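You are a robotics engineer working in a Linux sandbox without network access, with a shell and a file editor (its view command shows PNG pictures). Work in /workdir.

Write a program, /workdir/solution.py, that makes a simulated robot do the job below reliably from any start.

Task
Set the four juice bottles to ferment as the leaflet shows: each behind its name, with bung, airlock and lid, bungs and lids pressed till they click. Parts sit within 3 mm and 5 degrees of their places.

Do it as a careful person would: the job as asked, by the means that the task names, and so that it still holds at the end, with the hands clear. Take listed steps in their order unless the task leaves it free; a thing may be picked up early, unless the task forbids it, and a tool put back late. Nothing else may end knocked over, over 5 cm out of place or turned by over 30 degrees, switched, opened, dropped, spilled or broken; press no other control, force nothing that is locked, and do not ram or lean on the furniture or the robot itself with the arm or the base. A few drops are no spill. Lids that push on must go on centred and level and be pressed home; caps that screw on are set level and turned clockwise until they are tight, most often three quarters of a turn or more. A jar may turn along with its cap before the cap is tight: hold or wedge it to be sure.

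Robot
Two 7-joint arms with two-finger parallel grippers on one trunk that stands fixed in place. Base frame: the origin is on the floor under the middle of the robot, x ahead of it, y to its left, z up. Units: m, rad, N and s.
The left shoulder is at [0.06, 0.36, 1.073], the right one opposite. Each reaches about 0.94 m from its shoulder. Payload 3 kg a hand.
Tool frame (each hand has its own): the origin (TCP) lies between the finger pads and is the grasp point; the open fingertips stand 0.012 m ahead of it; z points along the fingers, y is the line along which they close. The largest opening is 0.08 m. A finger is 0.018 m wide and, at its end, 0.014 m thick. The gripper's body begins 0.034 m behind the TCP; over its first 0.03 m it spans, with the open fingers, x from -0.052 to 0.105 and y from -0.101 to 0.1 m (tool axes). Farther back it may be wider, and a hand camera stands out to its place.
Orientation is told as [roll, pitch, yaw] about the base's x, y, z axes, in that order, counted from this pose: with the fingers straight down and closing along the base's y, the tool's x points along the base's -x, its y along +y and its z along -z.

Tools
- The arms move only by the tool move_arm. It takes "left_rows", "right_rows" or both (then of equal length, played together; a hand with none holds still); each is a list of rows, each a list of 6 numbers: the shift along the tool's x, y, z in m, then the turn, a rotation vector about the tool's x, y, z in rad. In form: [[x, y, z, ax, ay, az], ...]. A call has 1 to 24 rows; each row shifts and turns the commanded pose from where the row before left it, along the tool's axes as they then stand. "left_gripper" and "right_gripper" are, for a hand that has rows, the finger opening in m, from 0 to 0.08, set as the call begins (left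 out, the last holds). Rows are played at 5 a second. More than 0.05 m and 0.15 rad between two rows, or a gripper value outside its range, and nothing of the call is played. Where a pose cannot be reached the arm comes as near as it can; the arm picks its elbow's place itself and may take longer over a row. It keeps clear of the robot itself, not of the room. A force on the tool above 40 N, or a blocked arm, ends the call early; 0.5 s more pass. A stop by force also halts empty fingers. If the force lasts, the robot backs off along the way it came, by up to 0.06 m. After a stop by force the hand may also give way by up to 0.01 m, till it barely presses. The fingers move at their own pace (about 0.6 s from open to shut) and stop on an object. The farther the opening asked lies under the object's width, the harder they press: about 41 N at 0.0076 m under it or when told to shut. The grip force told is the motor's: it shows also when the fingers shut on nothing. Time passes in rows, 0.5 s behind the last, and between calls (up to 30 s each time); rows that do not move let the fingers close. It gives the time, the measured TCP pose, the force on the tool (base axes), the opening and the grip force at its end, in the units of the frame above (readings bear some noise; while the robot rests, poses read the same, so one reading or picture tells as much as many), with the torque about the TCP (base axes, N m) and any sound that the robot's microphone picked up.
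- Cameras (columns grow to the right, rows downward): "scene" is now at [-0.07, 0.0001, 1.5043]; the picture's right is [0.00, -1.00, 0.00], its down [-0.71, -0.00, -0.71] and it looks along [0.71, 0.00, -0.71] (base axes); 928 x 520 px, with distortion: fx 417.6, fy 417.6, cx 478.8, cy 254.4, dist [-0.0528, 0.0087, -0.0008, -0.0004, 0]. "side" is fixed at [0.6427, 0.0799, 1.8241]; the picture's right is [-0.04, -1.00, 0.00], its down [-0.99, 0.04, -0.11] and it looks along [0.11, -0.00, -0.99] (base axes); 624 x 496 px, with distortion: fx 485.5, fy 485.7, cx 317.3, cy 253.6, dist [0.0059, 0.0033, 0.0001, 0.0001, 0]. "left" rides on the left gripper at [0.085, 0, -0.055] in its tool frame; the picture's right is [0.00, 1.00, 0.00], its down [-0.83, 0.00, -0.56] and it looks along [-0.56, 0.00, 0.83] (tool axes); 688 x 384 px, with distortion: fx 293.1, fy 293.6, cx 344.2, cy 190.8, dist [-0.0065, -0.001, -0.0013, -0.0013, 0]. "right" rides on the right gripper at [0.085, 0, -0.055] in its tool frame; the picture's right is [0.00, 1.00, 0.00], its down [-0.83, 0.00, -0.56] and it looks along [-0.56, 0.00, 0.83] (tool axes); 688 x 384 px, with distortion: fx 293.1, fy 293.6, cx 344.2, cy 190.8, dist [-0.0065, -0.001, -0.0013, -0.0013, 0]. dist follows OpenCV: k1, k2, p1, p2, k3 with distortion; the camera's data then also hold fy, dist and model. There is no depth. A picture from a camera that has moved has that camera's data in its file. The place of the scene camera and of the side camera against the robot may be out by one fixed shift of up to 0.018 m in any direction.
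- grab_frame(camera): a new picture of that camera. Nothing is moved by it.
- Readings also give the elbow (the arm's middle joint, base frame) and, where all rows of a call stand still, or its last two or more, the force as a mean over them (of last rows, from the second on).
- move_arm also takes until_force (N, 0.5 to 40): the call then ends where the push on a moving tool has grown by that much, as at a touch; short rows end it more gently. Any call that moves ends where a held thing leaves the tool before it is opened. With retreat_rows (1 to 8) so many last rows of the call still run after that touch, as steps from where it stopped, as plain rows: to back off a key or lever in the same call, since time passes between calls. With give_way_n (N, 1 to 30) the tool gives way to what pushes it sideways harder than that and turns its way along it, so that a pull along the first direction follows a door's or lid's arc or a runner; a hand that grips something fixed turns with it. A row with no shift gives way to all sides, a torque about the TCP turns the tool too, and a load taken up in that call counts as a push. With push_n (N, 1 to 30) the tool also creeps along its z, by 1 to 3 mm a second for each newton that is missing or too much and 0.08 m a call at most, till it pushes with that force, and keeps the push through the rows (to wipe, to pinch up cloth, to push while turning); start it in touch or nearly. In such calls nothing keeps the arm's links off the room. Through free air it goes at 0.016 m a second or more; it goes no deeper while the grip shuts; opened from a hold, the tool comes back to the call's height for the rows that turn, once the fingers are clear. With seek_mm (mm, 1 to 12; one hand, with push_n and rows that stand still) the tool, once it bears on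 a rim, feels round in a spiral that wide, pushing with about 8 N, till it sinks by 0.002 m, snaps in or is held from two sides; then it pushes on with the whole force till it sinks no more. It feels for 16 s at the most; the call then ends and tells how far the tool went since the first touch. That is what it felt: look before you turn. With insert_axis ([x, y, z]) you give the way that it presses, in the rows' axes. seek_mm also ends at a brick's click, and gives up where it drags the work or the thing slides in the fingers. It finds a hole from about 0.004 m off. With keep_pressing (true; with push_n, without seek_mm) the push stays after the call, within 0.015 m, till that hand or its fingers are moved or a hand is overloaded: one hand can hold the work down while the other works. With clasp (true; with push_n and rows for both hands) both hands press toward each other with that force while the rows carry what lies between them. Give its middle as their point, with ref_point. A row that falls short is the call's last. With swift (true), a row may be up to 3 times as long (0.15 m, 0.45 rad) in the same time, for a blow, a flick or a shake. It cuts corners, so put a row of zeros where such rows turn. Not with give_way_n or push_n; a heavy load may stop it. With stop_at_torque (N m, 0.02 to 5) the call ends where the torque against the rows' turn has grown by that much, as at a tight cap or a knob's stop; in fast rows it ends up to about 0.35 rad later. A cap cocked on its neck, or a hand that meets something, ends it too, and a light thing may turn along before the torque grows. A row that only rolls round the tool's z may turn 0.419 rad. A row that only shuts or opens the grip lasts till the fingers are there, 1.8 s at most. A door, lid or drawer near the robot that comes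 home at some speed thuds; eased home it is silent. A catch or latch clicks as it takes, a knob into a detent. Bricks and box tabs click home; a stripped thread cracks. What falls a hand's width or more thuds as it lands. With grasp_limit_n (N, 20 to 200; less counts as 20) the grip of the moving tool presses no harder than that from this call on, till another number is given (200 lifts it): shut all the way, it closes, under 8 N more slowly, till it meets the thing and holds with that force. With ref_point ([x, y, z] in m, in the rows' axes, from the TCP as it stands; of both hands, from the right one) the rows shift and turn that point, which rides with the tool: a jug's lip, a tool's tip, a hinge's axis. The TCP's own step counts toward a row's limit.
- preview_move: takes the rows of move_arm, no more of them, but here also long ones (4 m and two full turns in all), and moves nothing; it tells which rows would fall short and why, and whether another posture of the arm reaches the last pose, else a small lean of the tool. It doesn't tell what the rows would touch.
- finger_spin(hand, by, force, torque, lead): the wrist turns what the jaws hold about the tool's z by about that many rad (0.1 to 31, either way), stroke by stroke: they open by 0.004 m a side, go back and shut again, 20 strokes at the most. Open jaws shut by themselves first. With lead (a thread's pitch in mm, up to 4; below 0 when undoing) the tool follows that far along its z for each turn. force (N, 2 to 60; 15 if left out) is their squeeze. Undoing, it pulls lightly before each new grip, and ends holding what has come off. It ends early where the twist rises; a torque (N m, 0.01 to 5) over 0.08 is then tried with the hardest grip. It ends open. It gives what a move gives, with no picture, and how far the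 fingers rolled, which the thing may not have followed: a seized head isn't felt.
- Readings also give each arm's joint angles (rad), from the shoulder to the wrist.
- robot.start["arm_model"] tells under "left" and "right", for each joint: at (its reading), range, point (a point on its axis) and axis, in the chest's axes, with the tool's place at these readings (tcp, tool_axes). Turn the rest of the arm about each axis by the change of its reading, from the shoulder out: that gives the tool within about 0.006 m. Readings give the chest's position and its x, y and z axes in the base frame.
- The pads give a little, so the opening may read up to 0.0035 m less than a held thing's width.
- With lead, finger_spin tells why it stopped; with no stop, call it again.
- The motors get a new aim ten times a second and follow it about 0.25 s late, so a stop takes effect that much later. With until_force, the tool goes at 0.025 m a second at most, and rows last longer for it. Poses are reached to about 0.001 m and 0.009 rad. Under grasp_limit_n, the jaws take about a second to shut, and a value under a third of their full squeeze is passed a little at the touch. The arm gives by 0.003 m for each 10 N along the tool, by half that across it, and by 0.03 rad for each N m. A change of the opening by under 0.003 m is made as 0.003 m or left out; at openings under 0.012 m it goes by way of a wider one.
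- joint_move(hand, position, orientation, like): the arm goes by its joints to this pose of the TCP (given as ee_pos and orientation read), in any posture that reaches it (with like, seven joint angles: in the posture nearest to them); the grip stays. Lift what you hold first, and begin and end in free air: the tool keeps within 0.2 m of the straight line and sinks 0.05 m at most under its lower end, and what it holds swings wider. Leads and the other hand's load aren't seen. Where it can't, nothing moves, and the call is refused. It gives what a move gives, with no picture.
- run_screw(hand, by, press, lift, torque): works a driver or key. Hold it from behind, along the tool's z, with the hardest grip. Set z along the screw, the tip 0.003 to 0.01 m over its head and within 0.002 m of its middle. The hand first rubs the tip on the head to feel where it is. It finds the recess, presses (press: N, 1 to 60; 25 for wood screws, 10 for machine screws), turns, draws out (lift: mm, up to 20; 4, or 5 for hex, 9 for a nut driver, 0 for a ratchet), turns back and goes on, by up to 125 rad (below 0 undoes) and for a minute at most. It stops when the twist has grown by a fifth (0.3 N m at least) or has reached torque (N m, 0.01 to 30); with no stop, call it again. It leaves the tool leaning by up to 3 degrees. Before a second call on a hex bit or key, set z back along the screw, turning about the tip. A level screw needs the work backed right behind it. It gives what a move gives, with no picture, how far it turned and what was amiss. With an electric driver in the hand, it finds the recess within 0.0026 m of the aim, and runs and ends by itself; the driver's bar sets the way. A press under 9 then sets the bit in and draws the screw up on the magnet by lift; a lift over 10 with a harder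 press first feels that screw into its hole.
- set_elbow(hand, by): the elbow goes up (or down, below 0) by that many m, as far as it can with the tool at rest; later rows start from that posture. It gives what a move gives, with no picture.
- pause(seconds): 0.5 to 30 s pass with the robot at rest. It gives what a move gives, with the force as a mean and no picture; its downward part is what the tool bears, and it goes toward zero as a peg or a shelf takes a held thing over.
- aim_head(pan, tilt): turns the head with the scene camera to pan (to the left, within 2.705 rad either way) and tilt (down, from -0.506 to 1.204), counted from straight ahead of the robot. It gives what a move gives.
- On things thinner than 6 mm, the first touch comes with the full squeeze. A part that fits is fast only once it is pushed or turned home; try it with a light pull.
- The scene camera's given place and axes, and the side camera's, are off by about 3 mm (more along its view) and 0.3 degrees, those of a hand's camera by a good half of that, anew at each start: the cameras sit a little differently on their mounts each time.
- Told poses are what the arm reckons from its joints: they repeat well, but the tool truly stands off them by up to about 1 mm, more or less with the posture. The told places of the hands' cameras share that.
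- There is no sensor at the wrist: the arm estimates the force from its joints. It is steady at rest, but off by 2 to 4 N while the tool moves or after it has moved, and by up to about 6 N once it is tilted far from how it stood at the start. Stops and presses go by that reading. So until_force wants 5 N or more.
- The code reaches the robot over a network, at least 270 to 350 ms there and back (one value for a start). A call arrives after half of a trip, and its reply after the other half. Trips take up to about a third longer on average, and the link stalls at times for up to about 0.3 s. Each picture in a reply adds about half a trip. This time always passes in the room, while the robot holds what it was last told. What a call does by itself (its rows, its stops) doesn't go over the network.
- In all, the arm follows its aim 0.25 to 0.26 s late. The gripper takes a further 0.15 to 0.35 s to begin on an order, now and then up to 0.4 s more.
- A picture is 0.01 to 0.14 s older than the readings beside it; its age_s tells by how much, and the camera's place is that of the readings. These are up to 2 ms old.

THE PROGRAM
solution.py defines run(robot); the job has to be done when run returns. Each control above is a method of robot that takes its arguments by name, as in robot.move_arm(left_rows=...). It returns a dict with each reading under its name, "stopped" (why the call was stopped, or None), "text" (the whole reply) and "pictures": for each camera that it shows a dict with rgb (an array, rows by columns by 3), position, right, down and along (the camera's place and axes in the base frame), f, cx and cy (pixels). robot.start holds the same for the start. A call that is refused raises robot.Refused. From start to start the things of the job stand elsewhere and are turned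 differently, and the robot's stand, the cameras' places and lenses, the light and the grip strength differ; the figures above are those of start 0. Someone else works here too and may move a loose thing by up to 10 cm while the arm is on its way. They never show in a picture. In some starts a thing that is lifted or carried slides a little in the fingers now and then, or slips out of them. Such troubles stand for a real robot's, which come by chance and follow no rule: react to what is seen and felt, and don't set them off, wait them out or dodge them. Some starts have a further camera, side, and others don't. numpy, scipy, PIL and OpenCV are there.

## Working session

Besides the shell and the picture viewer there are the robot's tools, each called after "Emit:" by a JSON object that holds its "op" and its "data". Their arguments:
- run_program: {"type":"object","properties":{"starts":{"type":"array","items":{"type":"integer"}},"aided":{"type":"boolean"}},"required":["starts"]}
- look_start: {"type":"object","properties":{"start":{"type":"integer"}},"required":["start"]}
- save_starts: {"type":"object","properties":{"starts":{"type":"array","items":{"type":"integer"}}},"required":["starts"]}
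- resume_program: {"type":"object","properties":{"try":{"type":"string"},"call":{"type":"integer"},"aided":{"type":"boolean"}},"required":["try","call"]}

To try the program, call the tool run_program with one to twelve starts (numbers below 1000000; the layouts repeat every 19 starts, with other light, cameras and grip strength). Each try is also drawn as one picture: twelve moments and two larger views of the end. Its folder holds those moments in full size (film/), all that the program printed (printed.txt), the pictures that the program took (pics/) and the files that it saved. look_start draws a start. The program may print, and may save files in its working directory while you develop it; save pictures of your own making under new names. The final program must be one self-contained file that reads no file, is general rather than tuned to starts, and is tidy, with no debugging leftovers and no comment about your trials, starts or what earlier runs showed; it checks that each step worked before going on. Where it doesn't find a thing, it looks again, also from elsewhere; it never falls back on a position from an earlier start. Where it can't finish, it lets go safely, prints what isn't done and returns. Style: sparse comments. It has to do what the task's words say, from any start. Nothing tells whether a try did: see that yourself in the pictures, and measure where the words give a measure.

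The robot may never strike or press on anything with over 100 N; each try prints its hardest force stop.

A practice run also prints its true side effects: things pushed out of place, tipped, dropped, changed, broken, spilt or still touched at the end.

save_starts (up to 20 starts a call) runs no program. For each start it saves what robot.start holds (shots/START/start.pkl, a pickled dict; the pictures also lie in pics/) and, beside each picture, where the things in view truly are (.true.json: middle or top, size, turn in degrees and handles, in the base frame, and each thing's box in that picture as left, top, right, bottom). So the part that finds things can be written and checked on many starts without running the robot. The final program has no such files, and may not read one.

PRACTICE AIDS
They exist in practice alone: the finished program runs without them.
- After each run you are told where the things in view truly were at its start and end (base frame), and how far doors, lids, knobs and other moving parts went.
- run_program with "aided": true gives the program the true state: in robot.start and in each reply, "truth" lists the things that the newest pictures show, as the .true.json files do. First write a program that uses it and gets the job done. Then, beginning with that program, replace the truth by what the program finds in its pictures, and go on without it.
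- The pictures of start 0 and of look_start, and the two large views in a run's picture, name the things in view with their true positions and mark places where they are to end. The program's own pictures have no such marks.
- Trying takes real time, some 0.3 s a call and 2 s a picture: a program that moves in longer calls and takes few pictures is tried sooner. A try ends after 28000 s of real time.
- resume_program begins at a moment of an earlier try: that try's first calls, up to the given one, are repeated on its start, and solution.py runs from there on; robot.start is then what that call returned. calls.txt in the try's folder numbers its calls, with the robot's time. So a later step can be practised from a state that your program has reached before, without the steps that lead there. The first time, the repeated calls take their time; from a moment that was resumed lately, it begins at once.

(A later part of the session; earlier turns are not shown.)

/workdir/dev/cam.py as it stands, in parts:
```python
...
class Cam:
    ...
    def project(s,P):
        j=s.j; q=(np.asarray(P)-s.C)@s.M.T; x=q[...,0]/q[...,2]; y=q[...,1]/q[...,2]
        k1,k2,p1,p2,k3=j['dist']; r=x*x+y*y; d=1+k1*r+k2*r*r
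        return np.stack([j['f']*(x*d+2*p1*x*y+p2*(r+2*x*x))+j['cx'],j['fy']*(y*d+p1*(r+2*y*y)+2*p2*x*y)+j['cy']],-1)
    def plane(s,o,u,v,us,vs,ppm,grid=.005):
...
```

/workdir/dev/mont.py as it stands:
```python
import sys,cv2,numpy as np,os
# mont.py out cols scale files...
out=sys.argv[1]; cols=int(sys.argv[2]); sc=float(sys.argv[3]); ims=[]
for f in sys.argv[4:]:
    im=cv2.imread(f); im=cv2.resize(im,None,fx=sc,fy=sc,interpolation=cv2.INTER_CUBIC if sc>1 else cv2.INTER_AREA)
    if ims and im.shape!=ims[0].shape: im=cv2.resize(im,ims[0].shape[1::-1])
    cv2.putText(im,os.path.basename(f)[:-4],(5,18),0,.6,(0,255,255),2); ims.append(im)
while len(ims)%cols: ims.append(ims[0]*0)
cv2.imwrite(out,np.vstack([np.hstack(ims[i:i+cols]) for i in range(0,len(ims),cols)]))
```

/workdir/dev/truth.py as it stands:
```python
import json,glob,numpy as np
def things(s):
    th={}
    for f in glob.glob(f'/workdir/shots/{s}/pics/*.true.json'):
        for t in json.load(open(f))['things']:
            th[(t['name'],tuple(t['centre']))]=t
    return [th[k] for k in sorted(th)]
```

View /workdir/dev/a.png

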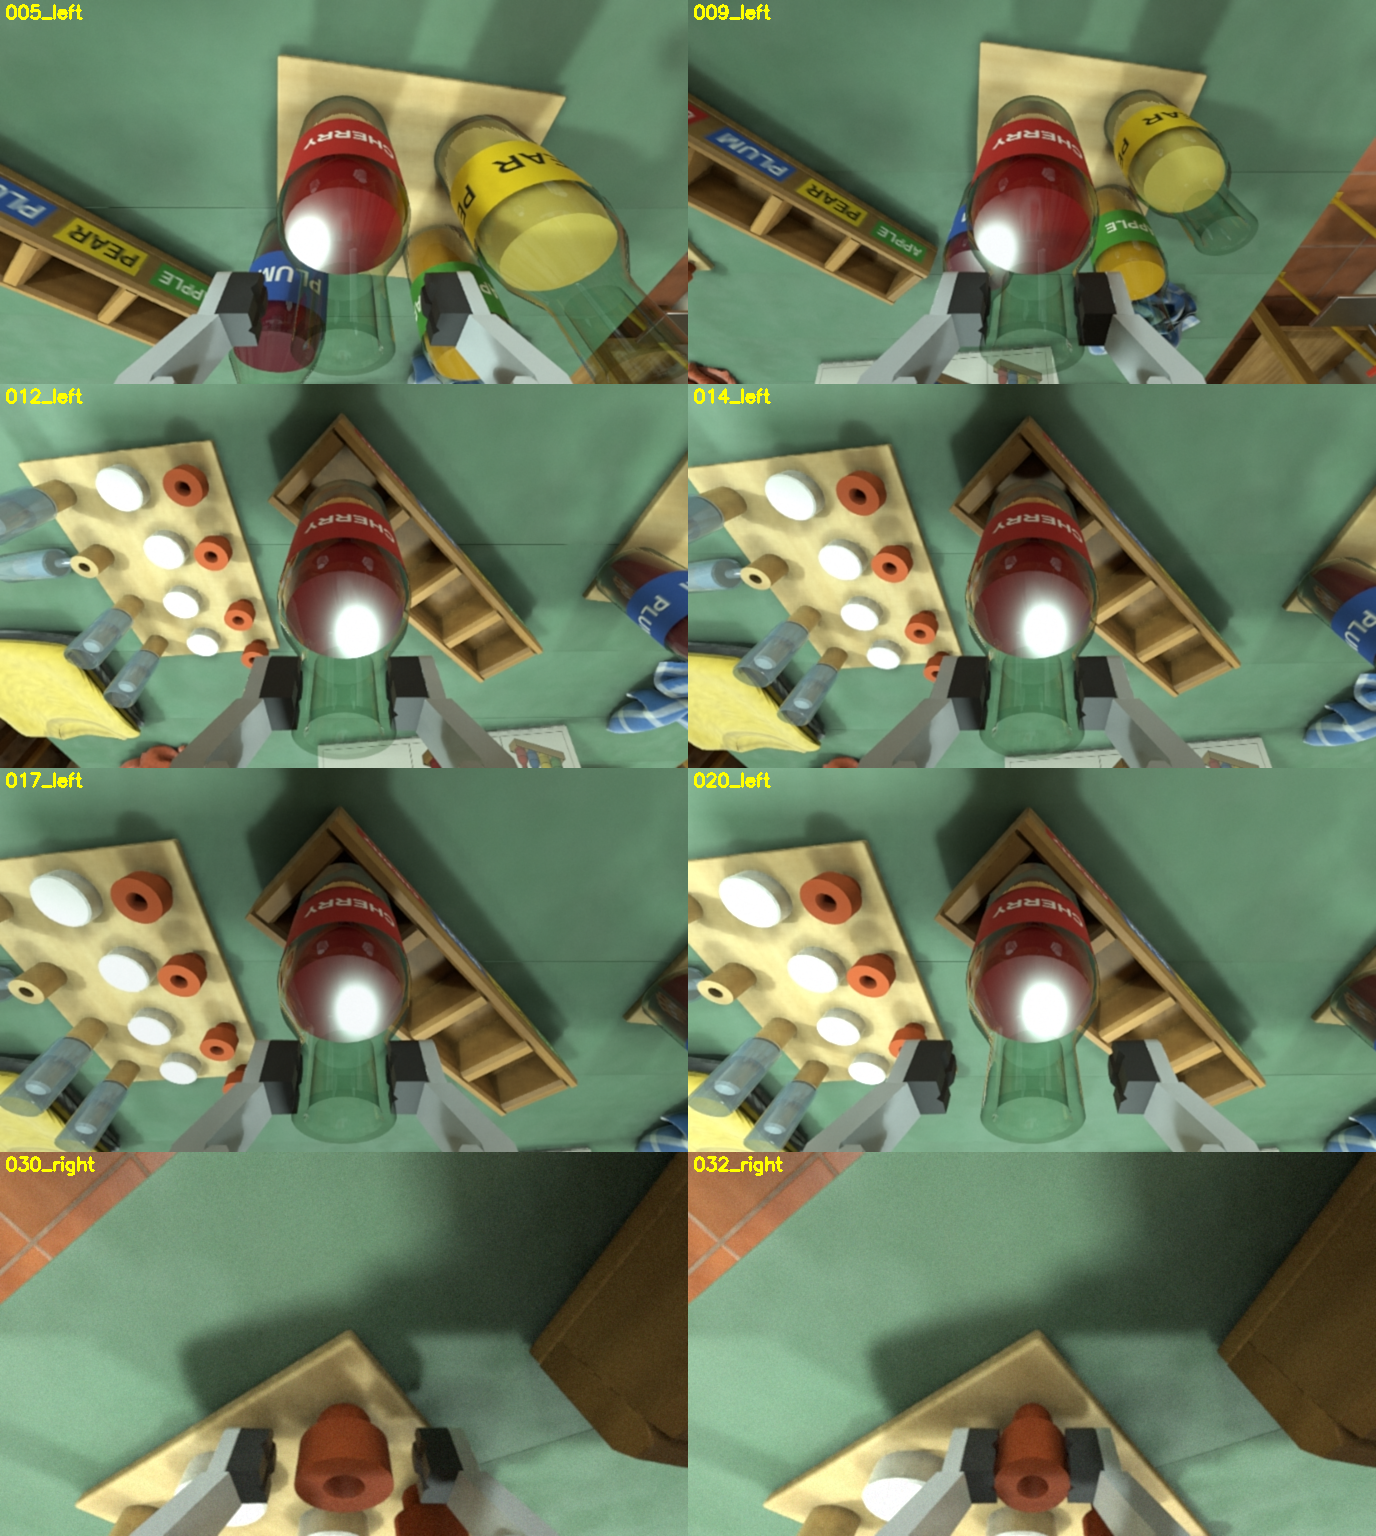

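View /workdir/dev/b.png

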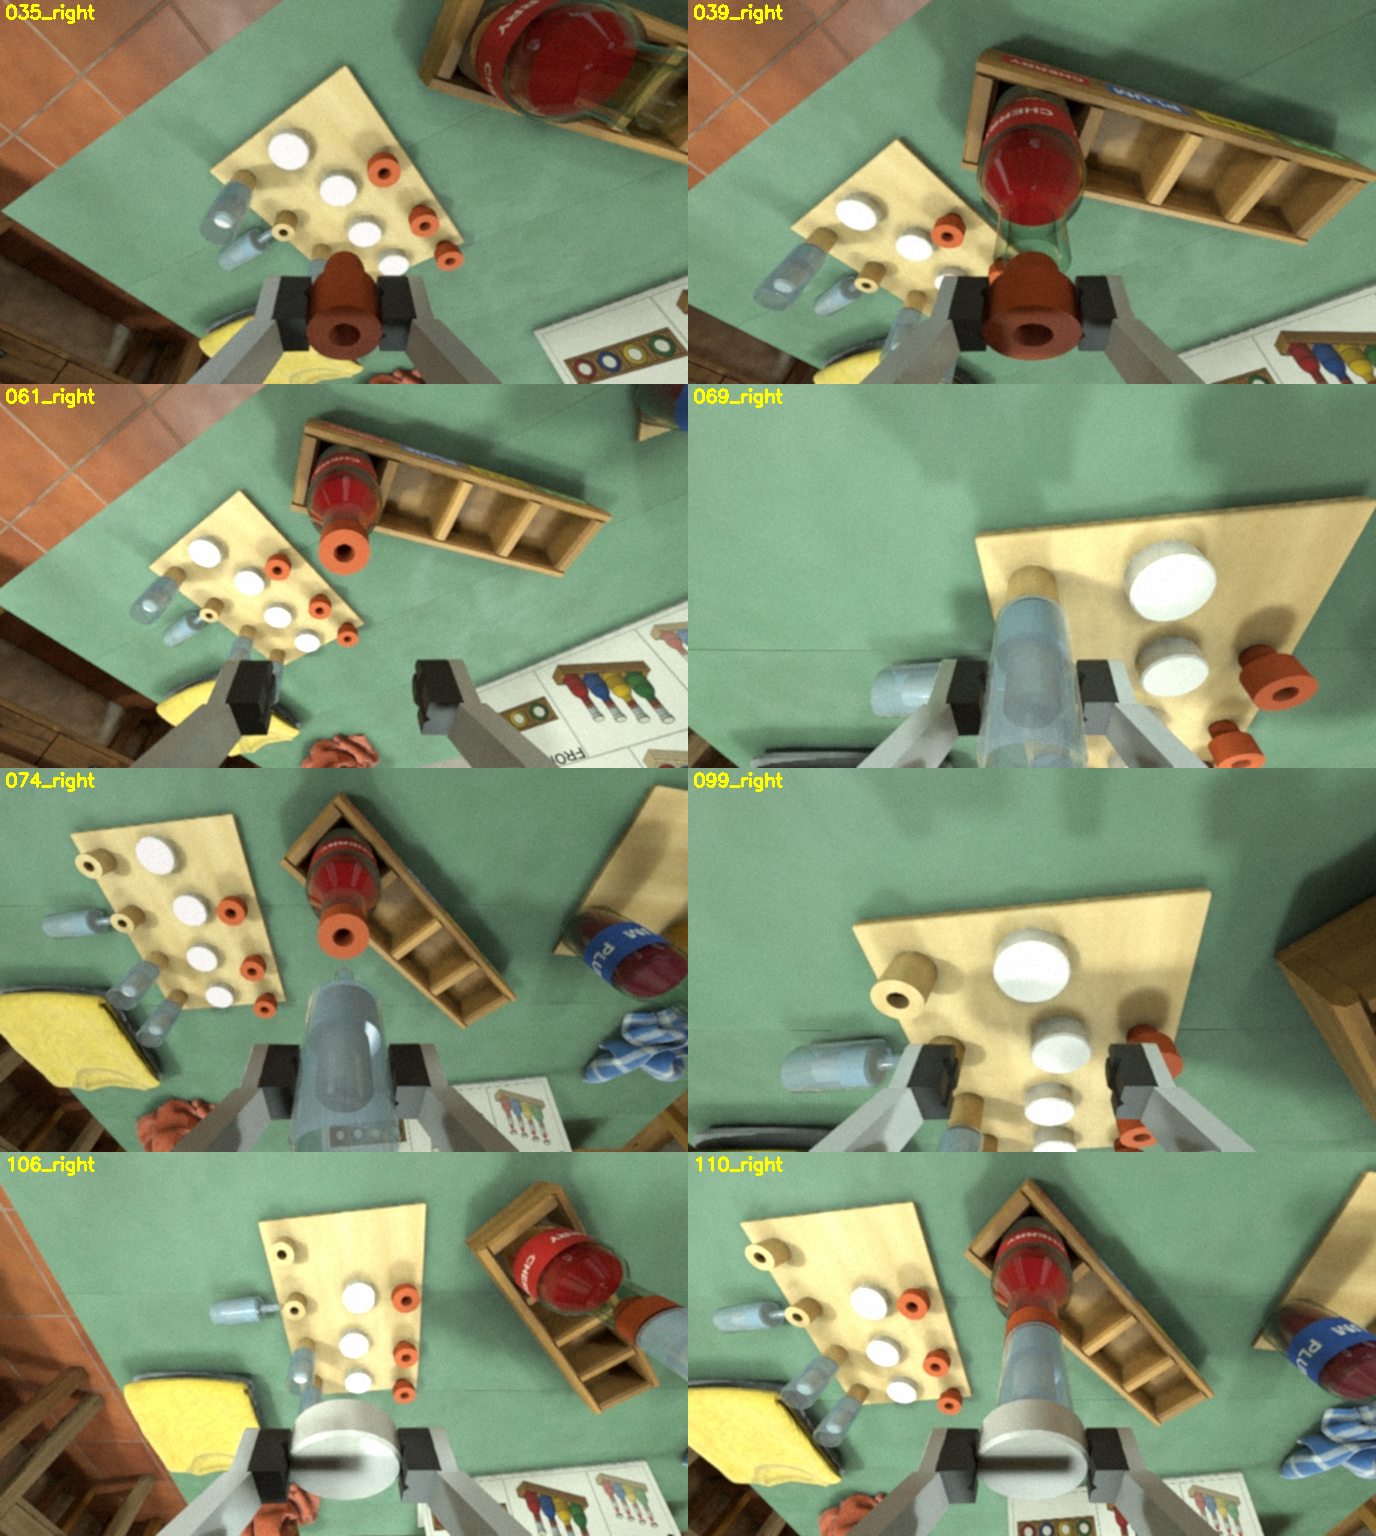

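```bash
cd /workdir; python3 -c "
import pickle,numpy as np
np.set_printoptions(precision=4,suppress=True,linewidth=200)
for s in (0,9,5):
  d=pickle.load(open(f'shots/{s}/start.pkl','rb'))
  if s==0:
    print(d.keys())
    for h in ('left','right'):
      m=d['arm_model'][h]; print(h,m.keys())
      for j in m['joints']: print(j)
      print(m['tcp'],m['tool_axes'])
  print(s,d['chest position'],d['chest axes'],d['left_ee_pos'],d['left_orientation'],d['right_ee_pos'],d['right_orientation'])
for s in range(19):
  d=pickle.load(open(f'shots/{s}/start.pkl','rb'))
  print(s,d['chest position'],d['left_ee_pos'],d['left_orientation'],d['right_ee_pos'],d['right_orientation'],list(d['pictures']))
"; grep -h -A2 "^go\|^MOUNT" runs/007_start7/printed.txt | cut -c1-200 | head -40
```

```text
dict_keys(['stopped', 'text', 'clock', 'left_ee_pos', 'left_orientation', 'left_ft_force', 'left_torque', 'left_grip_width', 'left_finger_force', 'left_joint angles', 'left_elbow', 'right_ee_pos', 'right_orientation', 'right_ft_force', 'right_torque', 'right_grip_width', 'right_finger_force', 'right_joint angles', 'right_elbow', 'chest position', 'chest axes', 'head pan, tilt', 'pictures', 'arm_model'])
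left dict_keys(['at', 'range', 'point', 'axis', 'slides', 'tcp', 'tool_axes'])
MOUNT left [ 85.9   0.1 -55.1] [-0.5625  0.0005  0.8268] [0.0016 1.     0.0005]
MOUNT right [ 86.0996  -0.2583 -56.    ] [-0.5617  0.0002  0.8274] [-0.0002  1.     -0.0004]
go left t 2.4 pos [0.5498, 0.3499, 1.0502] err [-0.2 -0.1  0.2] aerr [0. 0. 0.] F [0.4, -0.8, -3.1] w 0.08 0.1 Fm [0.75, -0.44, -2.75] T [0.21, 0.12, -0.12]   
go left t 3.8 pos [0.5498, 0.3494, 1.0504] err [-0.2 -0.6  0.4] aerr [0. 0. 0.] F [0.5, -0.9, -3.0] w 0.08 0.0 Fm [0.51, -0.88, -2.96] T [0.22, 0.12, -0.12]   
MOUNT left [ 85.6   0.2 -54.8] [-0.5627  0.0002  0.8266] [0.0013 1.     0.0007]
[0.192, -0.15, -0.166, 2.295, -0.03, 0.993, 0.044] [0.0951, 0.3669, 1.3979]
go left t 8.1 pos [0.6494, 0.1992, 0.9996] err [-0.6 -0.8 -0.4] aerr [-0.04  0.15  0.13] F [1.4, -0.1, -0.5] w 0.08 0.0 Fm [1.94, -0.37, -0.15] T [0.32, 0.08, -0.09]   
go left t 10.2 pos [0.6498, 0.1998, 1.0003] err [-0.2 -0.2  0.3] aerr [-0.15 -0.09 -0.1 ] F [2.0, 0.1, -2.1] w 0.08 0.1 Fm [2.01, 0.37, -2.13] T [0.05, 0.07, 0.08]   
MOUNT left [ 85.4337  -0.3578 -54.8785] [-0.563   0.0006  0.8266] [ 0.0002  1.     -0.0006]
[0.312, 0.41, 0.024, 1.658, -0.239, 1.346, -0.625] [0.2511, 0.2959, 1.3302]
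go left t 14.1 pos [0.7827, 0.11, 1.0006] err [-17.3  10.    0.6] aerr [-0.61 -0.33  3.96] F [0.4, -0.6, -2.9] w 0.08 0.2 Fm None T [0.26, -0.13, -0.26]   {'left hand out of reach, approached as far a
go left t 18.0 pos [0.7995, 0.1004, 0.9998] err [-0.5  0.4 -0.2] aerr [ 0.27  0.03 -0.05] F [2.6, -0.3, -1.0] w 0.08 0.1 Fm [2.47, -0.07, -0.48] T [-0.01, 0.25, -0.28]   
MOUNT left [ 84.6139  -0.1524 -54.7407] [-0.5633  0.0008  0.8263] [ 0.0006  1.     -0.0006]
[0.0, 0.66, 0.433, 1.496, -0.531, 0.653, -2.662] [0.3129, 0.325, 1.2771]
go left t 25.0 pos [0.6005, 0.3004, 1.0003] err [0.5 0.4 0.3] aerr [-0.    0.41  0.02] F [2.1, 0.5, -1.5] w 0.08 0.1 Fm [1.74, -0.22, -1.73] T [0.09, 0.1, -0.07]   
go left t 27.5 pos [0.6006, 0.3004, 1.0003] err [0.6 0.4 0.3] aerr [ 0.29  0.29 -0.18] F [2.5, -1.2, -2.4] w 0.08 0.1 Fm [2.35, -1.05, -2.44] T [0.18, 0.42, -0.1]   
MOUNT left [ 85.2727  -0.6447 -54.4718] [-0.5621 -0.0001  0.8271] [0.0015 1.     0.0011]
[-0.017, 0.073, 0.129, 2.169, -0.019, 0.906, -1.45] [0.165, 0.3511, 1.3821]
go left t 33.1 pos [0.5502, 0.4506, 1.0517] err [0.2 0.6 1.7] aerr [ 0.11  0.11 -0.23] F [1.1, -0.7, -1.2] w 0.08 0.0 Fm [1.01, -0.55, -1.17] T [0.14, 0.11, -0.26]   
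go left t 34.6 pos [0.5502, 0.4505, 1.0516] err [0.2 0.5 1.6] aerr [ 0.11  0.11 -0.29] F [1.1, -0.7, -1.2] w 0.08 0.0 Fm [1.15, -0.7, -1.21] T [0.14, 0.12, -0.27]   
MOUNT left [ 85.7116   0.2815 -54.7282] [-0.5629  0.0001  0.8266] [0.0013 1.     0.0009]
[-0.176, -0.122, -0.005, 2.265, -0.003, 1.0, -0.185] [0.102, 0.368, 1.397]
go right t 38.2 pos [0.5497, -0.3502, 1.0498] err [-0.3 -0.2 -0.2] aerr [ 0.    0.   -0.17] F [1.5, 0.1, 0.4] w 0.08 0.0 Fm [1.54, 0.24, 0.59] T [-0.11, 0.19, 0.01]   
go right t 39.6 pos [0.5496, -0.3502, 1.0498] err [-0.4 -0.2 -0.2] aerr [ 0.    0.   -0.17] F [1.4, 0.1, 0.6] w 0.08 0.1 Fm [1.32, 0.19, 0.48] T [-0.11, 0.18, 0.01]   
MOUNT right [ 85.499   -0.4565 -55.9   ] [-0.562  -0.      0.8271] [-0.0003  1.     -0.0002]
[0.007, -0.147, 0.012, 2.297, 0.003, 0.993, 0.021] [0.0948, -0.359, 1.3982]
go right t 43.8 pos [0.6495, -0.1998, 0.9994] err [-0.5  0.2 -0.6] aerr [ 0.14  0.08 -0.15] F [-0.3, -1.5, 1.9] w 0.08 0.0 Fm [-0.24, -0.61, 1.42] T [0.13, 0.03, -0.08]   
go right t 45.9 pos [0.65, -0.2, 0.9999] err [ 0.   0.  -0.1] aerr [0.18 0.08 0.04] F [-0.4, -0.7, 1.6] w 0.08 0.1 Fm [-0.25, -0.14, 1.77] T [0.05, 0.12, 0.09]   
MOUNT right [ 86.107    0.3621 -55.6319] [-0.5616  0.0009  0.8274] [ 0.0006  1.0001 -0.0008]
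[0.168, 0.421, 0.195, 1.651, -0.302, 1.365, -0.586] [0.257, -0.3099, 1.3279]
go right t 49.8 pos [0.7825, -0.1118, 1.0] err [-17.5 -11.8   0. ] aerr [ 0.72 -0.17 -4.09] F [1.8, 0.8, 1.6] w 0.08 0.0 Fm None T [0.01, 0.12, 0.07]   {'right hand out of reach, approached as far as 
go right t 53.7 pos [0.7999, -0.0994, 0.9991] err [-0.1  0.6 -0.9] aerr [ 0.04 -0.21 -0.28] F [1.8, -0.1, 1.1] w 0.08 0.0 Fm [1.68, -0.24, 0.74] T [-0.08, 0.19, 0.26]   
MOUNT right [ 84.6117   0.6436 -56.4306] [-0.5633  0.0006  0.8263] [ 0.0011  1.     -0.0001]
[-0.091, 0.693, 0.555, 1.489, -0.649, 0.675, -2.592] [0.3192, -0.34, 1.2711]
go right t 60.7 pos [0.5996, -0.2999, 1.0001] err [-0.4  0.1  0.1] aerr [ 0.08  0.24 -0.08] F [1.6, 0.6, 1.0] w 0.08 0.0 Fm [1.49, 0.43, 1.1] T [-0.18, 0.32, 0.12]   
go right t 63.2 pos [0.5997, -0.2994, 1.0002] err [-0.3  0.6  0.2] aerr [-0.23  0.23 -0.1 ] F [1.7, 0.6, 0.2] w 0.08 0.1 Fm [1.72, 0.61, -0.04] T [-0.16, 0.24, 0.15]   
MOUNT right [ 85.4251   0.6704 -55.8565] [-0.563  -0.0004  0.8265] [0.001  1.     0.0011]
[-0.155, 0.072, 0.272, 2.175, -0.028, 0.901, -1.436] [0.1639, -0.3541, 1.3818]
go right t 68.8 pos [0.549, -0.4494, 1.0509] err [-1.   0.6  0.9] aerr [-0.11 -0.17  0.23] F [1.1, 1.1, 0.5] w 0.08 0.2 Fm [0.95, 1.07, 0.62] T [-0.17, 0.25, 0.09]   
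go right t 70.2 pos [0.5491, -0.4493, 1.0508] err [-0.9  0.7  0.8] aerr [-0.11 -0.17  0.23] F [1.1, 1.0, 0.3] w 0.08 0.1 Fm [1.05, 1.07, 0.47] T [-0.16, 0.24, 0.09]   Traceback (most recent call last):
  File "<string>", line 10, in <module>
    for j in m['joints']: print(j)
             ~^^^^^^^^^^
KeyError: 'joints'
```

```bash
cd /workdir; python3 dev/mont.py dev/a.png 3 0.55 $(for s in 1 2 3 4 5 6 7 8 10 11 12 13 15 16 18; do cp shots/$s/pics/000_scene.png /tmp/s$s.png; echo /tmp/s$s.png; done); cat dev/e4.py | head -80
```

```text
def run(robot):
    L,R=Arm(robot,'left'),Arm(robot,'right')
    R.go([.55,-.35,1.05],RR(0,0))
    c=np.array([.746,.046])+.114*np.array([-.7071,-.7071])
    L.go([.652,.302,.93],RR(0,0),grip=.055)
    L.go([.652,.302,.867])
    L.grip(0.0)
    L.go([.652,.302,.93])
    L.go([c[0]+.002,c[1]+.002,.93])
    L.go([c[0]+.002,c[1]+.002,.91])
    L.go([c[0]+.002,c[1]+.002,.86],step=.005,until_force=8,still=0); tr(robot,'left',c)
    L.grip(.055)
    L.go([c[0],c[1],.95]); tr(robot,'left',c)
    L.go([.55,.45,1.05])
    b=[.654,-.162]
    R.go([b[0],b[1],.95],RR(-30,0),grip=.048)
    R.go([b[0],b[1],.755])
    R.grip(0.027); R.shot()
    R.grip(0.048)
    R.grip(0.,grasp_limit_n=20,n=8); R.shot()
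    R.go([b[0],b[1],.93])
    R.go([c[0]+.0015,c[1],.93])
    R.go([c[0]+.0015,c[1],.912])
    R.go([c[0]+.0015,c[1],.888],step=.003,until_force=6,still=0); tr(robot,'right',c)
    r=robot.move_arm(right_rows=[[0.]*6]*10,push_n=15); R.say('push15',r)
    r=robot.move_arm(right_rows=[[0.]*6]*10,push_n=28); R.say('push28',r); print(r['text']); tr(robot,'right',c)
    R.sync(r); R.grip(.048)
    R.go([c[0],c[1],.99]); tr(robot,'right',c)
    R.go([.62,-.42,.99],RR(0,0),grip=0.0,grasp_limit_n=200)
    for h,t in ((0,0),(60,-30),(60,-45),(60,-60),(60,-75),(0,20),(-50,30),(-50,45)):
        p=[.66,-.44] if t>=0 else [.62,-.42]
        if t<0: h=120; p=[.60,-.42]
        if t>0: h=-60; p=[.66,-.52]
        R.go(p+[.86],RR(h,t),tag='over %d %d'%(h,t))
        R.go(p+[.80])
        R.go(p+[.72],step=.005,until_force=6,still=0,tag='TOUCH %d'%t)
        R.go(p+[.86])
        if t==-75: R.go([.62,-.42,.99],RR(0,0))
    R.go([.62,-.42,.99],RR(0,0))
    r=robot.set_elbow(hand='right',by=.3); print(r['text']); R.sync(r)
    L.go([.62,.12,1.0],RR(-45,0),grip=0.0)
    L.go([.70,.12,1.0]); L.go([.70,.12,.75])
    L.go([.76,.06,.75],step=.005,until_force=12,still=0,tag='PUSH');tr(robot,'left',c)
    L.go([.70,.12,.75]);L.go([.70,.12,1.0])
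```

View /workdir/dev/a.png

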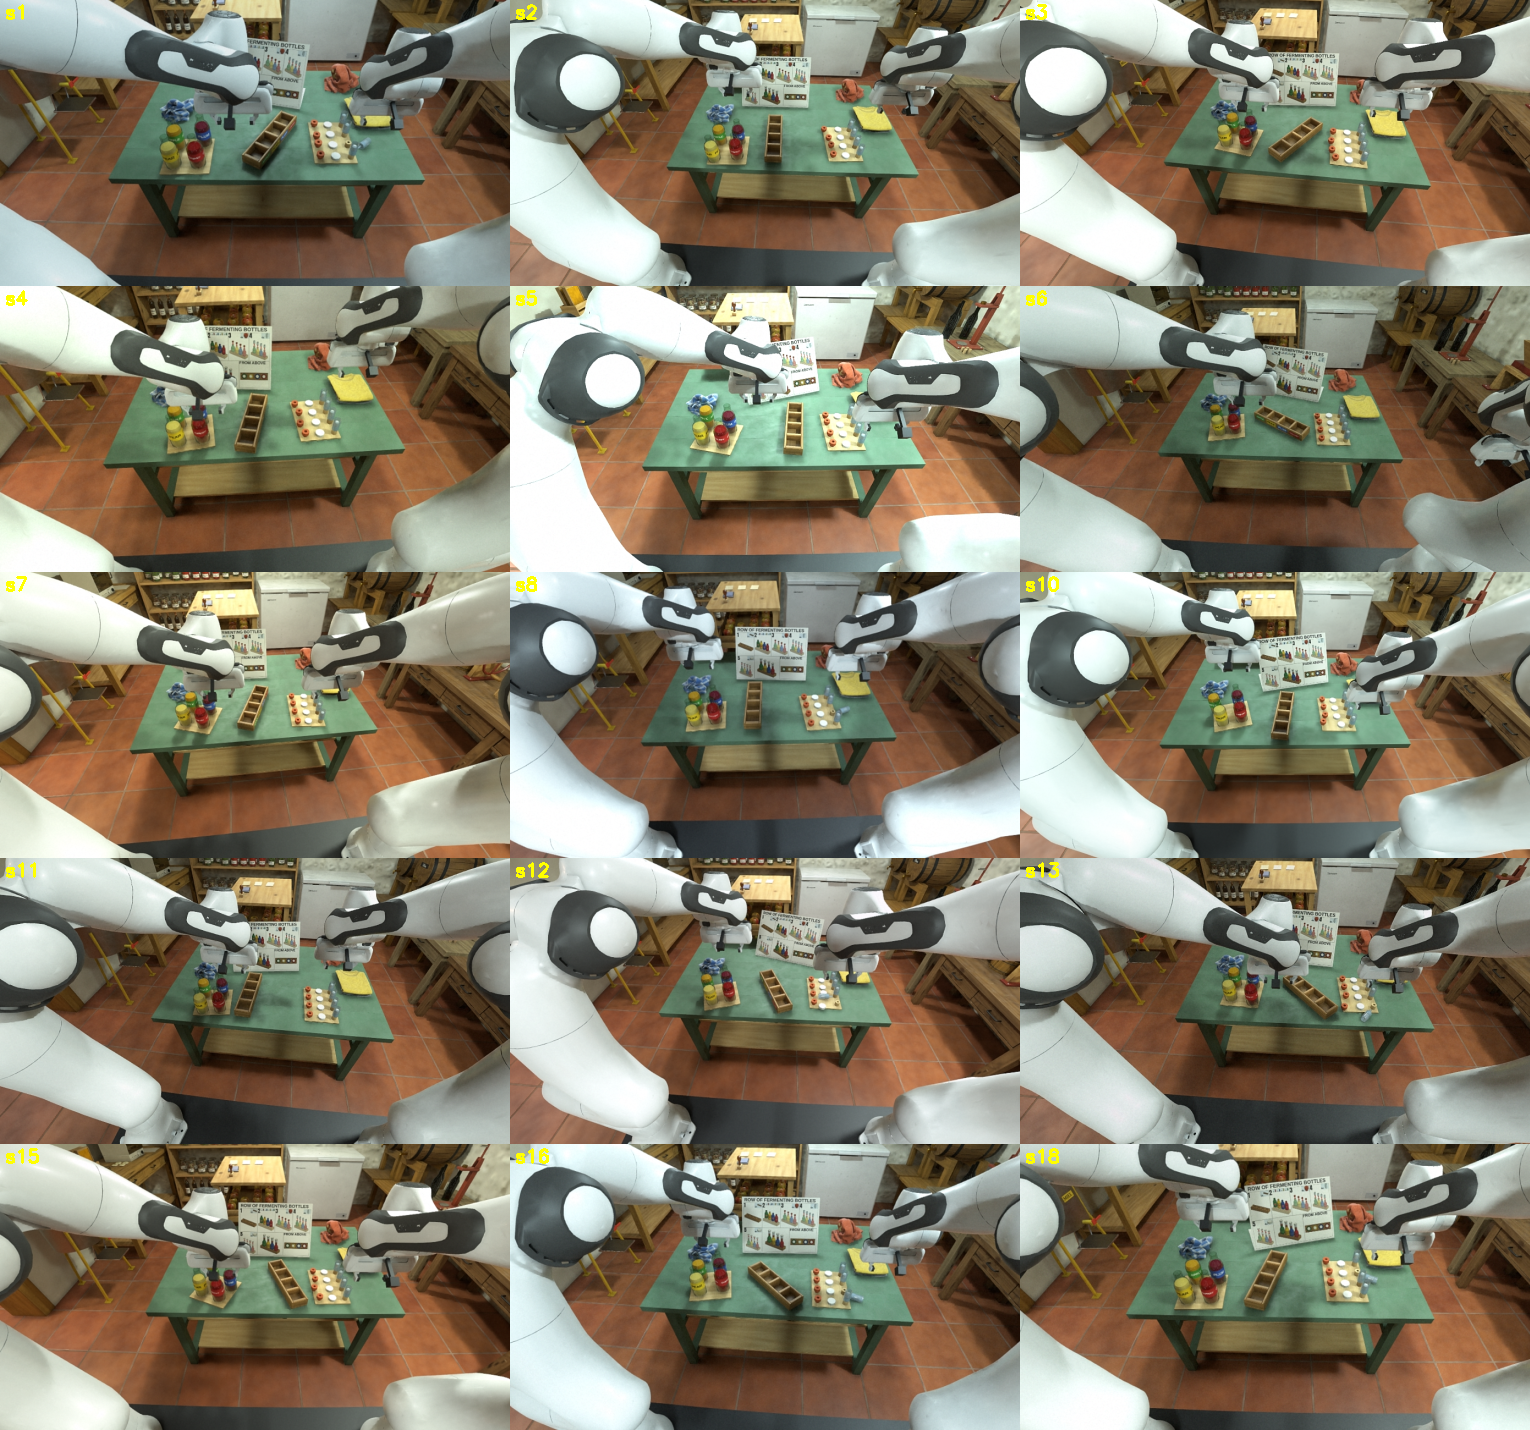

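```bash
cd /workdir; python3 -c "
import pickle,numpy as np
np.set_printoptions(precision=4,suppress=True,linewidth=200)
d=pickle.load(open(f'shots/0/start.pkl','rb'))
for h in ('left','right'):
  m=d['arm_model'][h]
  for k in m: print(h,k,m[k])
for s in range(19):
  d=pickle.load(open(f'shots/{s}/start.pkl','rb'))
  print(s,d['chest position'],d['left_ee_pos'],d['left_orientation'],d['right_ee_pos'],d['right_orientation'],list(d['pictures']))
"
cat > /tmp/r.py <<'E'
import sys; sys.path.insert(0,'/workdir/dev')
from cam import *
ims=[]
for s in range(19):
    c=Cam(f'/workdir/shots/{s}/pics/000_scene')
    im=c.plane(np.array([0,0,.72]),np.array([0,-1.,0]),np.array([1.,0,0]),(-.4,.35),(.7,1.2),500,grid=.05)
    cv2.putText(im,str(s),(330,240),0,.7,(0,255,255),2); ims.append(im)
ims.append(ims[0]*0)
cv2.imwrite('/workdir/dev/a.png',np.vstack([np.hstack(ims[i:i+4]) for i in range(0,20,4)]))
E
python3 /tmp/r.py
```

```text
left at [0.23998, 0.22846, 0.09215, 1.7736, -0.02374, 1.13953, 0.33912]
left range [[-2.86234, 2.86234], [-1.72788, 1.72788], [-2.86234, 2.86234], [0.10472, 3.03687], [-2.86234, 2.86234], [-0.57596, 3.12414], [-3.64774, 2.07694]]
left point [[0.06, 0.36, 0.0], [0.06, 0.36, 0.0], [0.1295, 0.343, 0.3078], [0.2054, 0.3166, 0.2892], [0.5676, 0.1908, 0.2039], [0.5676, 0.1908, 0.2039], [0.6507, 0.1615, 0.097]]
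left axis [[0.0, 0.0, -1.0], [0.2376, 0.9714, 0.0], [-0.22, 0.0538, -0.974], [0.3238, 0.9459, -0.0209], [-0.857, 0.3025, 0.4172], [0.3332, 0.9429, 0.0007], [-0.0011, -0.0003, 1.0]]
left slides [False, False, False, False, False, False, False]
left tcp [0.6508, 0.1615, -0.003]
left tool_axes [[-1.0, 0.0006, -0.0011], [0.0006, 1.0, 0.0003], [0.0011, 0.0003, -1.0]]
right at [0.20176, -0.20385, 0.1199, 2.30767, 0.02775, 1.03655, 0.30543]
right range [[-2.86234, 2.86234], [-1.72788, 1.72788], [-2.86234, 2.86234], [0.10472, 3.03687], [-2.86234, 2.86234], [-0.57596, 3.12414], [-3.64774, 2.07694]]
right point [[0.06, -0.36, 0.0], [0.06, -0.36, 0.0], [-0.0027, -0.3728, 0.3095], [0.074, -0.3471, 0.326], [0.4286, -0.233, 0.2015], [0.4286, -0.233, 0.2015], [0.5125, -0.2066, 0.0945]]
right axis [[0.0, 0.0, 1.0], [-0.2004, 0.9797, 0.0], [-0.1983, -0.0406, 0.9793], [-0.3138, 0.9492, -0.0242], [0.8209, 0.2584, -0.5092], [-0.3004, 0.9538, -0.0003], [0.0, -0.0003, -1.0]]
right slides [False, False, False, False, False, False, False]
right tcp [0.5125, -0.2066, -0.0055]
right tool_axes [[-1.0, 0.0003, 0.0], [0.0003, 1.0, -0.0003], [0.0, -0.0003, -1.0]]
0 [-0.0, 0.0, 1.0727] [0.6507, 0.1615, 1.0698] [0.0, -0.002, 0.0] [0.5127, -0.2066, 1.0676] [0.0, 0.0, 0.0] ['scene', 'right', 'left', 'side']
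1 [0.0, -0.0001, 1.0731] [0.4793, 0.0774, 1.0366] [0.0, 0.0, 0.0] [0.5386, -0.3564, 0.9837] [0.0, 0.0, 0.0] ['scene', 'right', 'left', 'side']
2 [-0.0, 0.0001, 1.0729] [0.6235, 0.172, 1.062] [0.0, 0.0, 0.0] [0.5572, -0.4136, 1.0477] [0.0, 0.002, 0.002] ['scene', 'right', 'left', 'side']
3 [-0.0, 0.0001, 1.073] [0.5522, 0.1968, 1.0356] [0.0, 0.0, -0.001] [0.5218, -0.2623, 1.0682] [0.0, 0.002, -0.002] ['scene', 'right', 'left', 'side']
4 [-0.0, 0.0001, 1.073] [0.4944, 0.1428, 0.9898] [0.0, 0.0, 0.0] [0.5879, -0.3402, 1.0394] [0.0, 0.004, 0.0] ['scene', 'right', 'left', 'side']
5 [0.0, 0.0, 1.0728] [0.6052, 0.0432, 0.9962] [0.0, 0.0, -0.002] [0.4126, -0.3317, 1.0353] [0.0, 0.002, 0.0] ['scene', 'right', 'left', 'side']
6 [-0.0002, -0.0001, 1.0731] [0.5129, 0.1388, 1.0783] [0.0, 0.0, 0.001] [0.3424, -0.6706, 0.9842] [0.002, 0.0, 0.0] ['scene', 'right', 'left', 'side']
7 [0.0001, 0.0, 1.0731] [0.5369, 0.093, 1.0256] [0.0, 0.0, 0.0] [0.4863, -0.299, 1.0353] [0.0, 0.0, -0.003] ['scene', 'right', 'left', 'side']
8 [-0.0, -0.0002, 1.0728] [0.6461, 0.2645, 1.0363] [0.002, -0.002, -0.001] [0.5558, -0.3126, 1.0408] [0.0, 0.0, 0.0] ['scene', 'right', 'left', 'side']
9 [-0.0001, 0.0001, 1.0729] [0.5115, 0.2102, 1.0503] [0.0, 0.002, -0.001] [0.6047, -0.2649, 1.0447] [0.0, 0.002, 0.0] ['scene', 'right', 'left', 'side']
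10 [-0.0001, -0.0001, 1.073] [0.6335, 0.1887, 1.0557] [0.0, 0.002, -0.002] [0.5014, -0.3302, 0.974] [0.0, 0.0, -0.003] ['scene', 'right', 'left', 'side']
11 [-0.0001, -0.0, 1.073] [0.5296, 0.1887, 1.0473] [0.0, 0.001, 0.0] [0.5951, -0.2201, 1.0473] [0.0, 0.0, 0.0] ['scene', 'right', 'left', 'side']
12 [-0.0, 0.0001, 1.073] [0.6521, 0.2301, 1.0566] [0.0, 0.002, 0.005] [0.4823, -0.1991, 1.0658] [0.0, 0.0, 0.0] ['scene', 'right', 'left', 'side']
13 [0.0001, 0.0, 1.0731] [0.4832, 0.0455, 1.0059] [0.0, 0.0, 0.0] [0.4996, -0.3272, 0.9872] [0.0, 0.002, -0.002] ['scene', 'right', 'left', 'side']
14 [0.0, 0.0001, 1.0731] [0.5857, 0.14, 1.063] [0.0, 0.0, 0.0] [0.4446, -0.2706, 1.0727] [0.0, 0.0, 0.0] ['scene', 'right', 'left', 'side']
15 [0.0, 0.0, 1.073] [0.5061, 0.1405, 1.0084] [0.0, 0.0, 0.0] [0.4402, -0.3424, 1.05] [0.0, 0.0, 0.0] ['scene', 'right', 'left', 'side']
16 [-0.0001, 0.0, 1.073] [0.6353, 0.2664, 1.0226] [0.0, 0.0, 0.0] [0.5884, -0.3571, 0.9794] [0.0, 0.0, 0.0] ['scene', 'right', 'left', 'side']
17 [-0.0, -0.0001, 1.0731] [0.4865, 0.2343, 1.0034] [0.0, 0.0, 0.0] [0.4977, -0.228, 1.0007] [0.0, 0.0, 0.0] ['scene', 'right', 'left', 'side']
18 [-0.0001, -0.0, 1.0731] [0.59, 0.2248, 1.0669] [0.0, -0.002, 0.001] [0.5413, -0.3082, 1.001] [0.0, 0.0, 0.001] ['scene', 'right', 'left', 'side']
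```

View /workdir/dev/a.png

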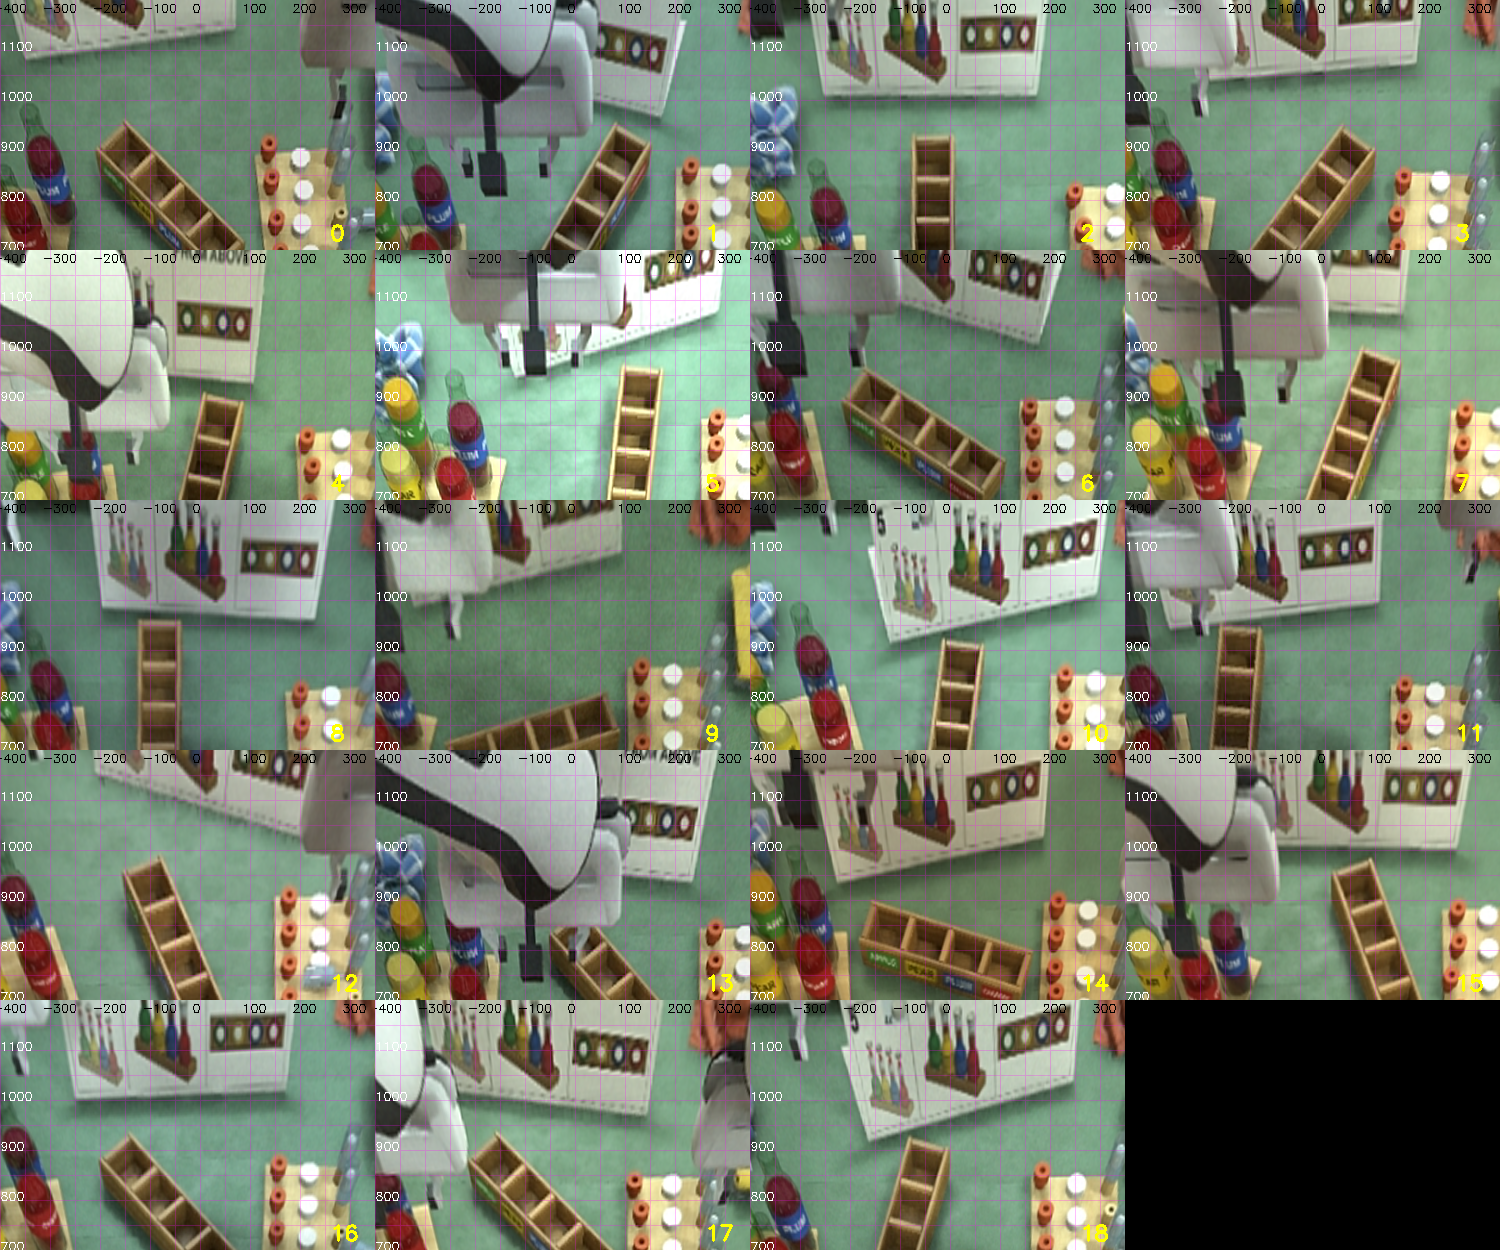

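```bash
cd /workdir; python3 - <<'E'
import cv2,numpy as np
a=cv2.imread('shots/8/pics/000_scene.png')[60:260,370:600]; b=cv2.imread('shots/8/pics/000_side.png')
a=cv2.resize(a,None,fx=4,fy=4,interpolation=cv2.INTER_CUBIC); b=cv2.resize(b,None,fx=1.5,fy=1.5)
o=np.zeros((800,920+b.shape[1],3),'u1'); o[:,:920]=a; o[:b.shape[0],920:]=b[:800]
cv2.imwrite('dev/a.png',o)
E
```

```text
(no output)
```

View /workdir/dev/a.png

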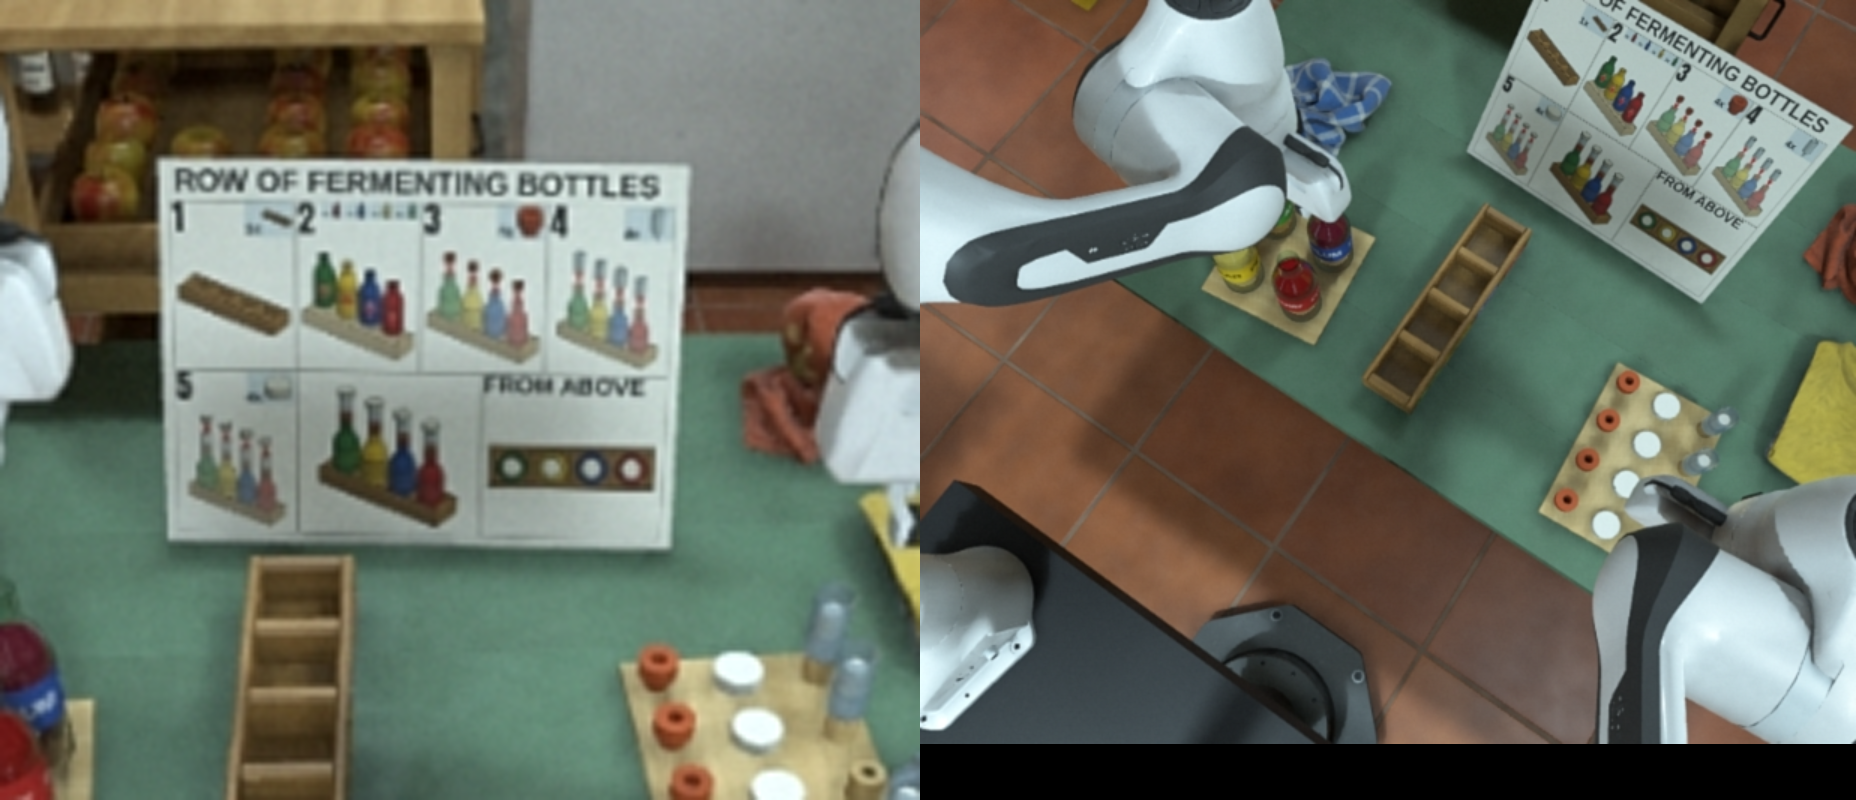

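```bash
cd /workdir; python3 - <<'E'
import sys; sys.path.insert(0,'dev')
from cam import *
from scipy.optimize import least_squares
a=Cam('shots/8/pics/000_scene'); b=Cam('shots/8/pics/000_side')
for u,v in (((542.5,101.5),(621.3,83.3)),((537.75,197.25),(522,202))):
    r=least_squares(lambda P:np.r_[a.project(P)-u,b.project(P)-v],[1,0,.8]); print(r.x,r.fun)
from truth import things
for s in range(19):
    t=[t for t in things(s) if 'stand' in t['name']][0]; y=np.radians(t['yaw']); print(s,t['centre'],t['yaw'],round(t['centre'][0]+.114*abs(np.cos(y)),3))
E
```

```text
[ 1.09628382 -0.22965021  0.99088245] [-1.89810993 -0.16583517  0.76914138  0.70851716]
[ 0.94980782 -0.22456901  0.72752563] [-1.17537436 -0.10356244  0.5561694   0.51554426]
0 [0.746, 0.046, 0.742] -135.0 0.827
1 [0.717, -0.031, 0.742] -30.0 0.816
2 [0.717, 0.028, 0.742] 0.0 0.831
3 [0.72, 0.031, 0.742] 143.0 0.811
4 [0.691, 0.002, 0.742] 167.0 0.802
5 [0.729, -0.111, 0.742] -6.0 0.842
6 [0.783, 0.037, 0.742] -124.0 0.847
7 [0.779, -0.053, 0.742] -20.0 0.886
8 [0.739, 0.071, 0.742] 0.0 0.853
9 [0.663, 0.085, 0.742] 107.0 0.696
10 [0.699, -0.002, 0.742] -8.0 0.812
11 [0.73, 0.163, 0.742] 175.0 0.844
12 [0.755, 0.041, 0.742] -157.0 0.86
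13 [0.685, -0.087, 0.742] 40.0 0.772
14 [0.761, 0.0, 0.742] -107.0 0.794
15 [0.75, -0.117, 0.742] 19.0 0.858
16 [0.731, 0.049, 0.742] 42.0 0.816
17 [0.736, 0.069, 0.742] -136.0 0.818
18 [0.703, 0.092, 0.742] 164.0 0.813
```

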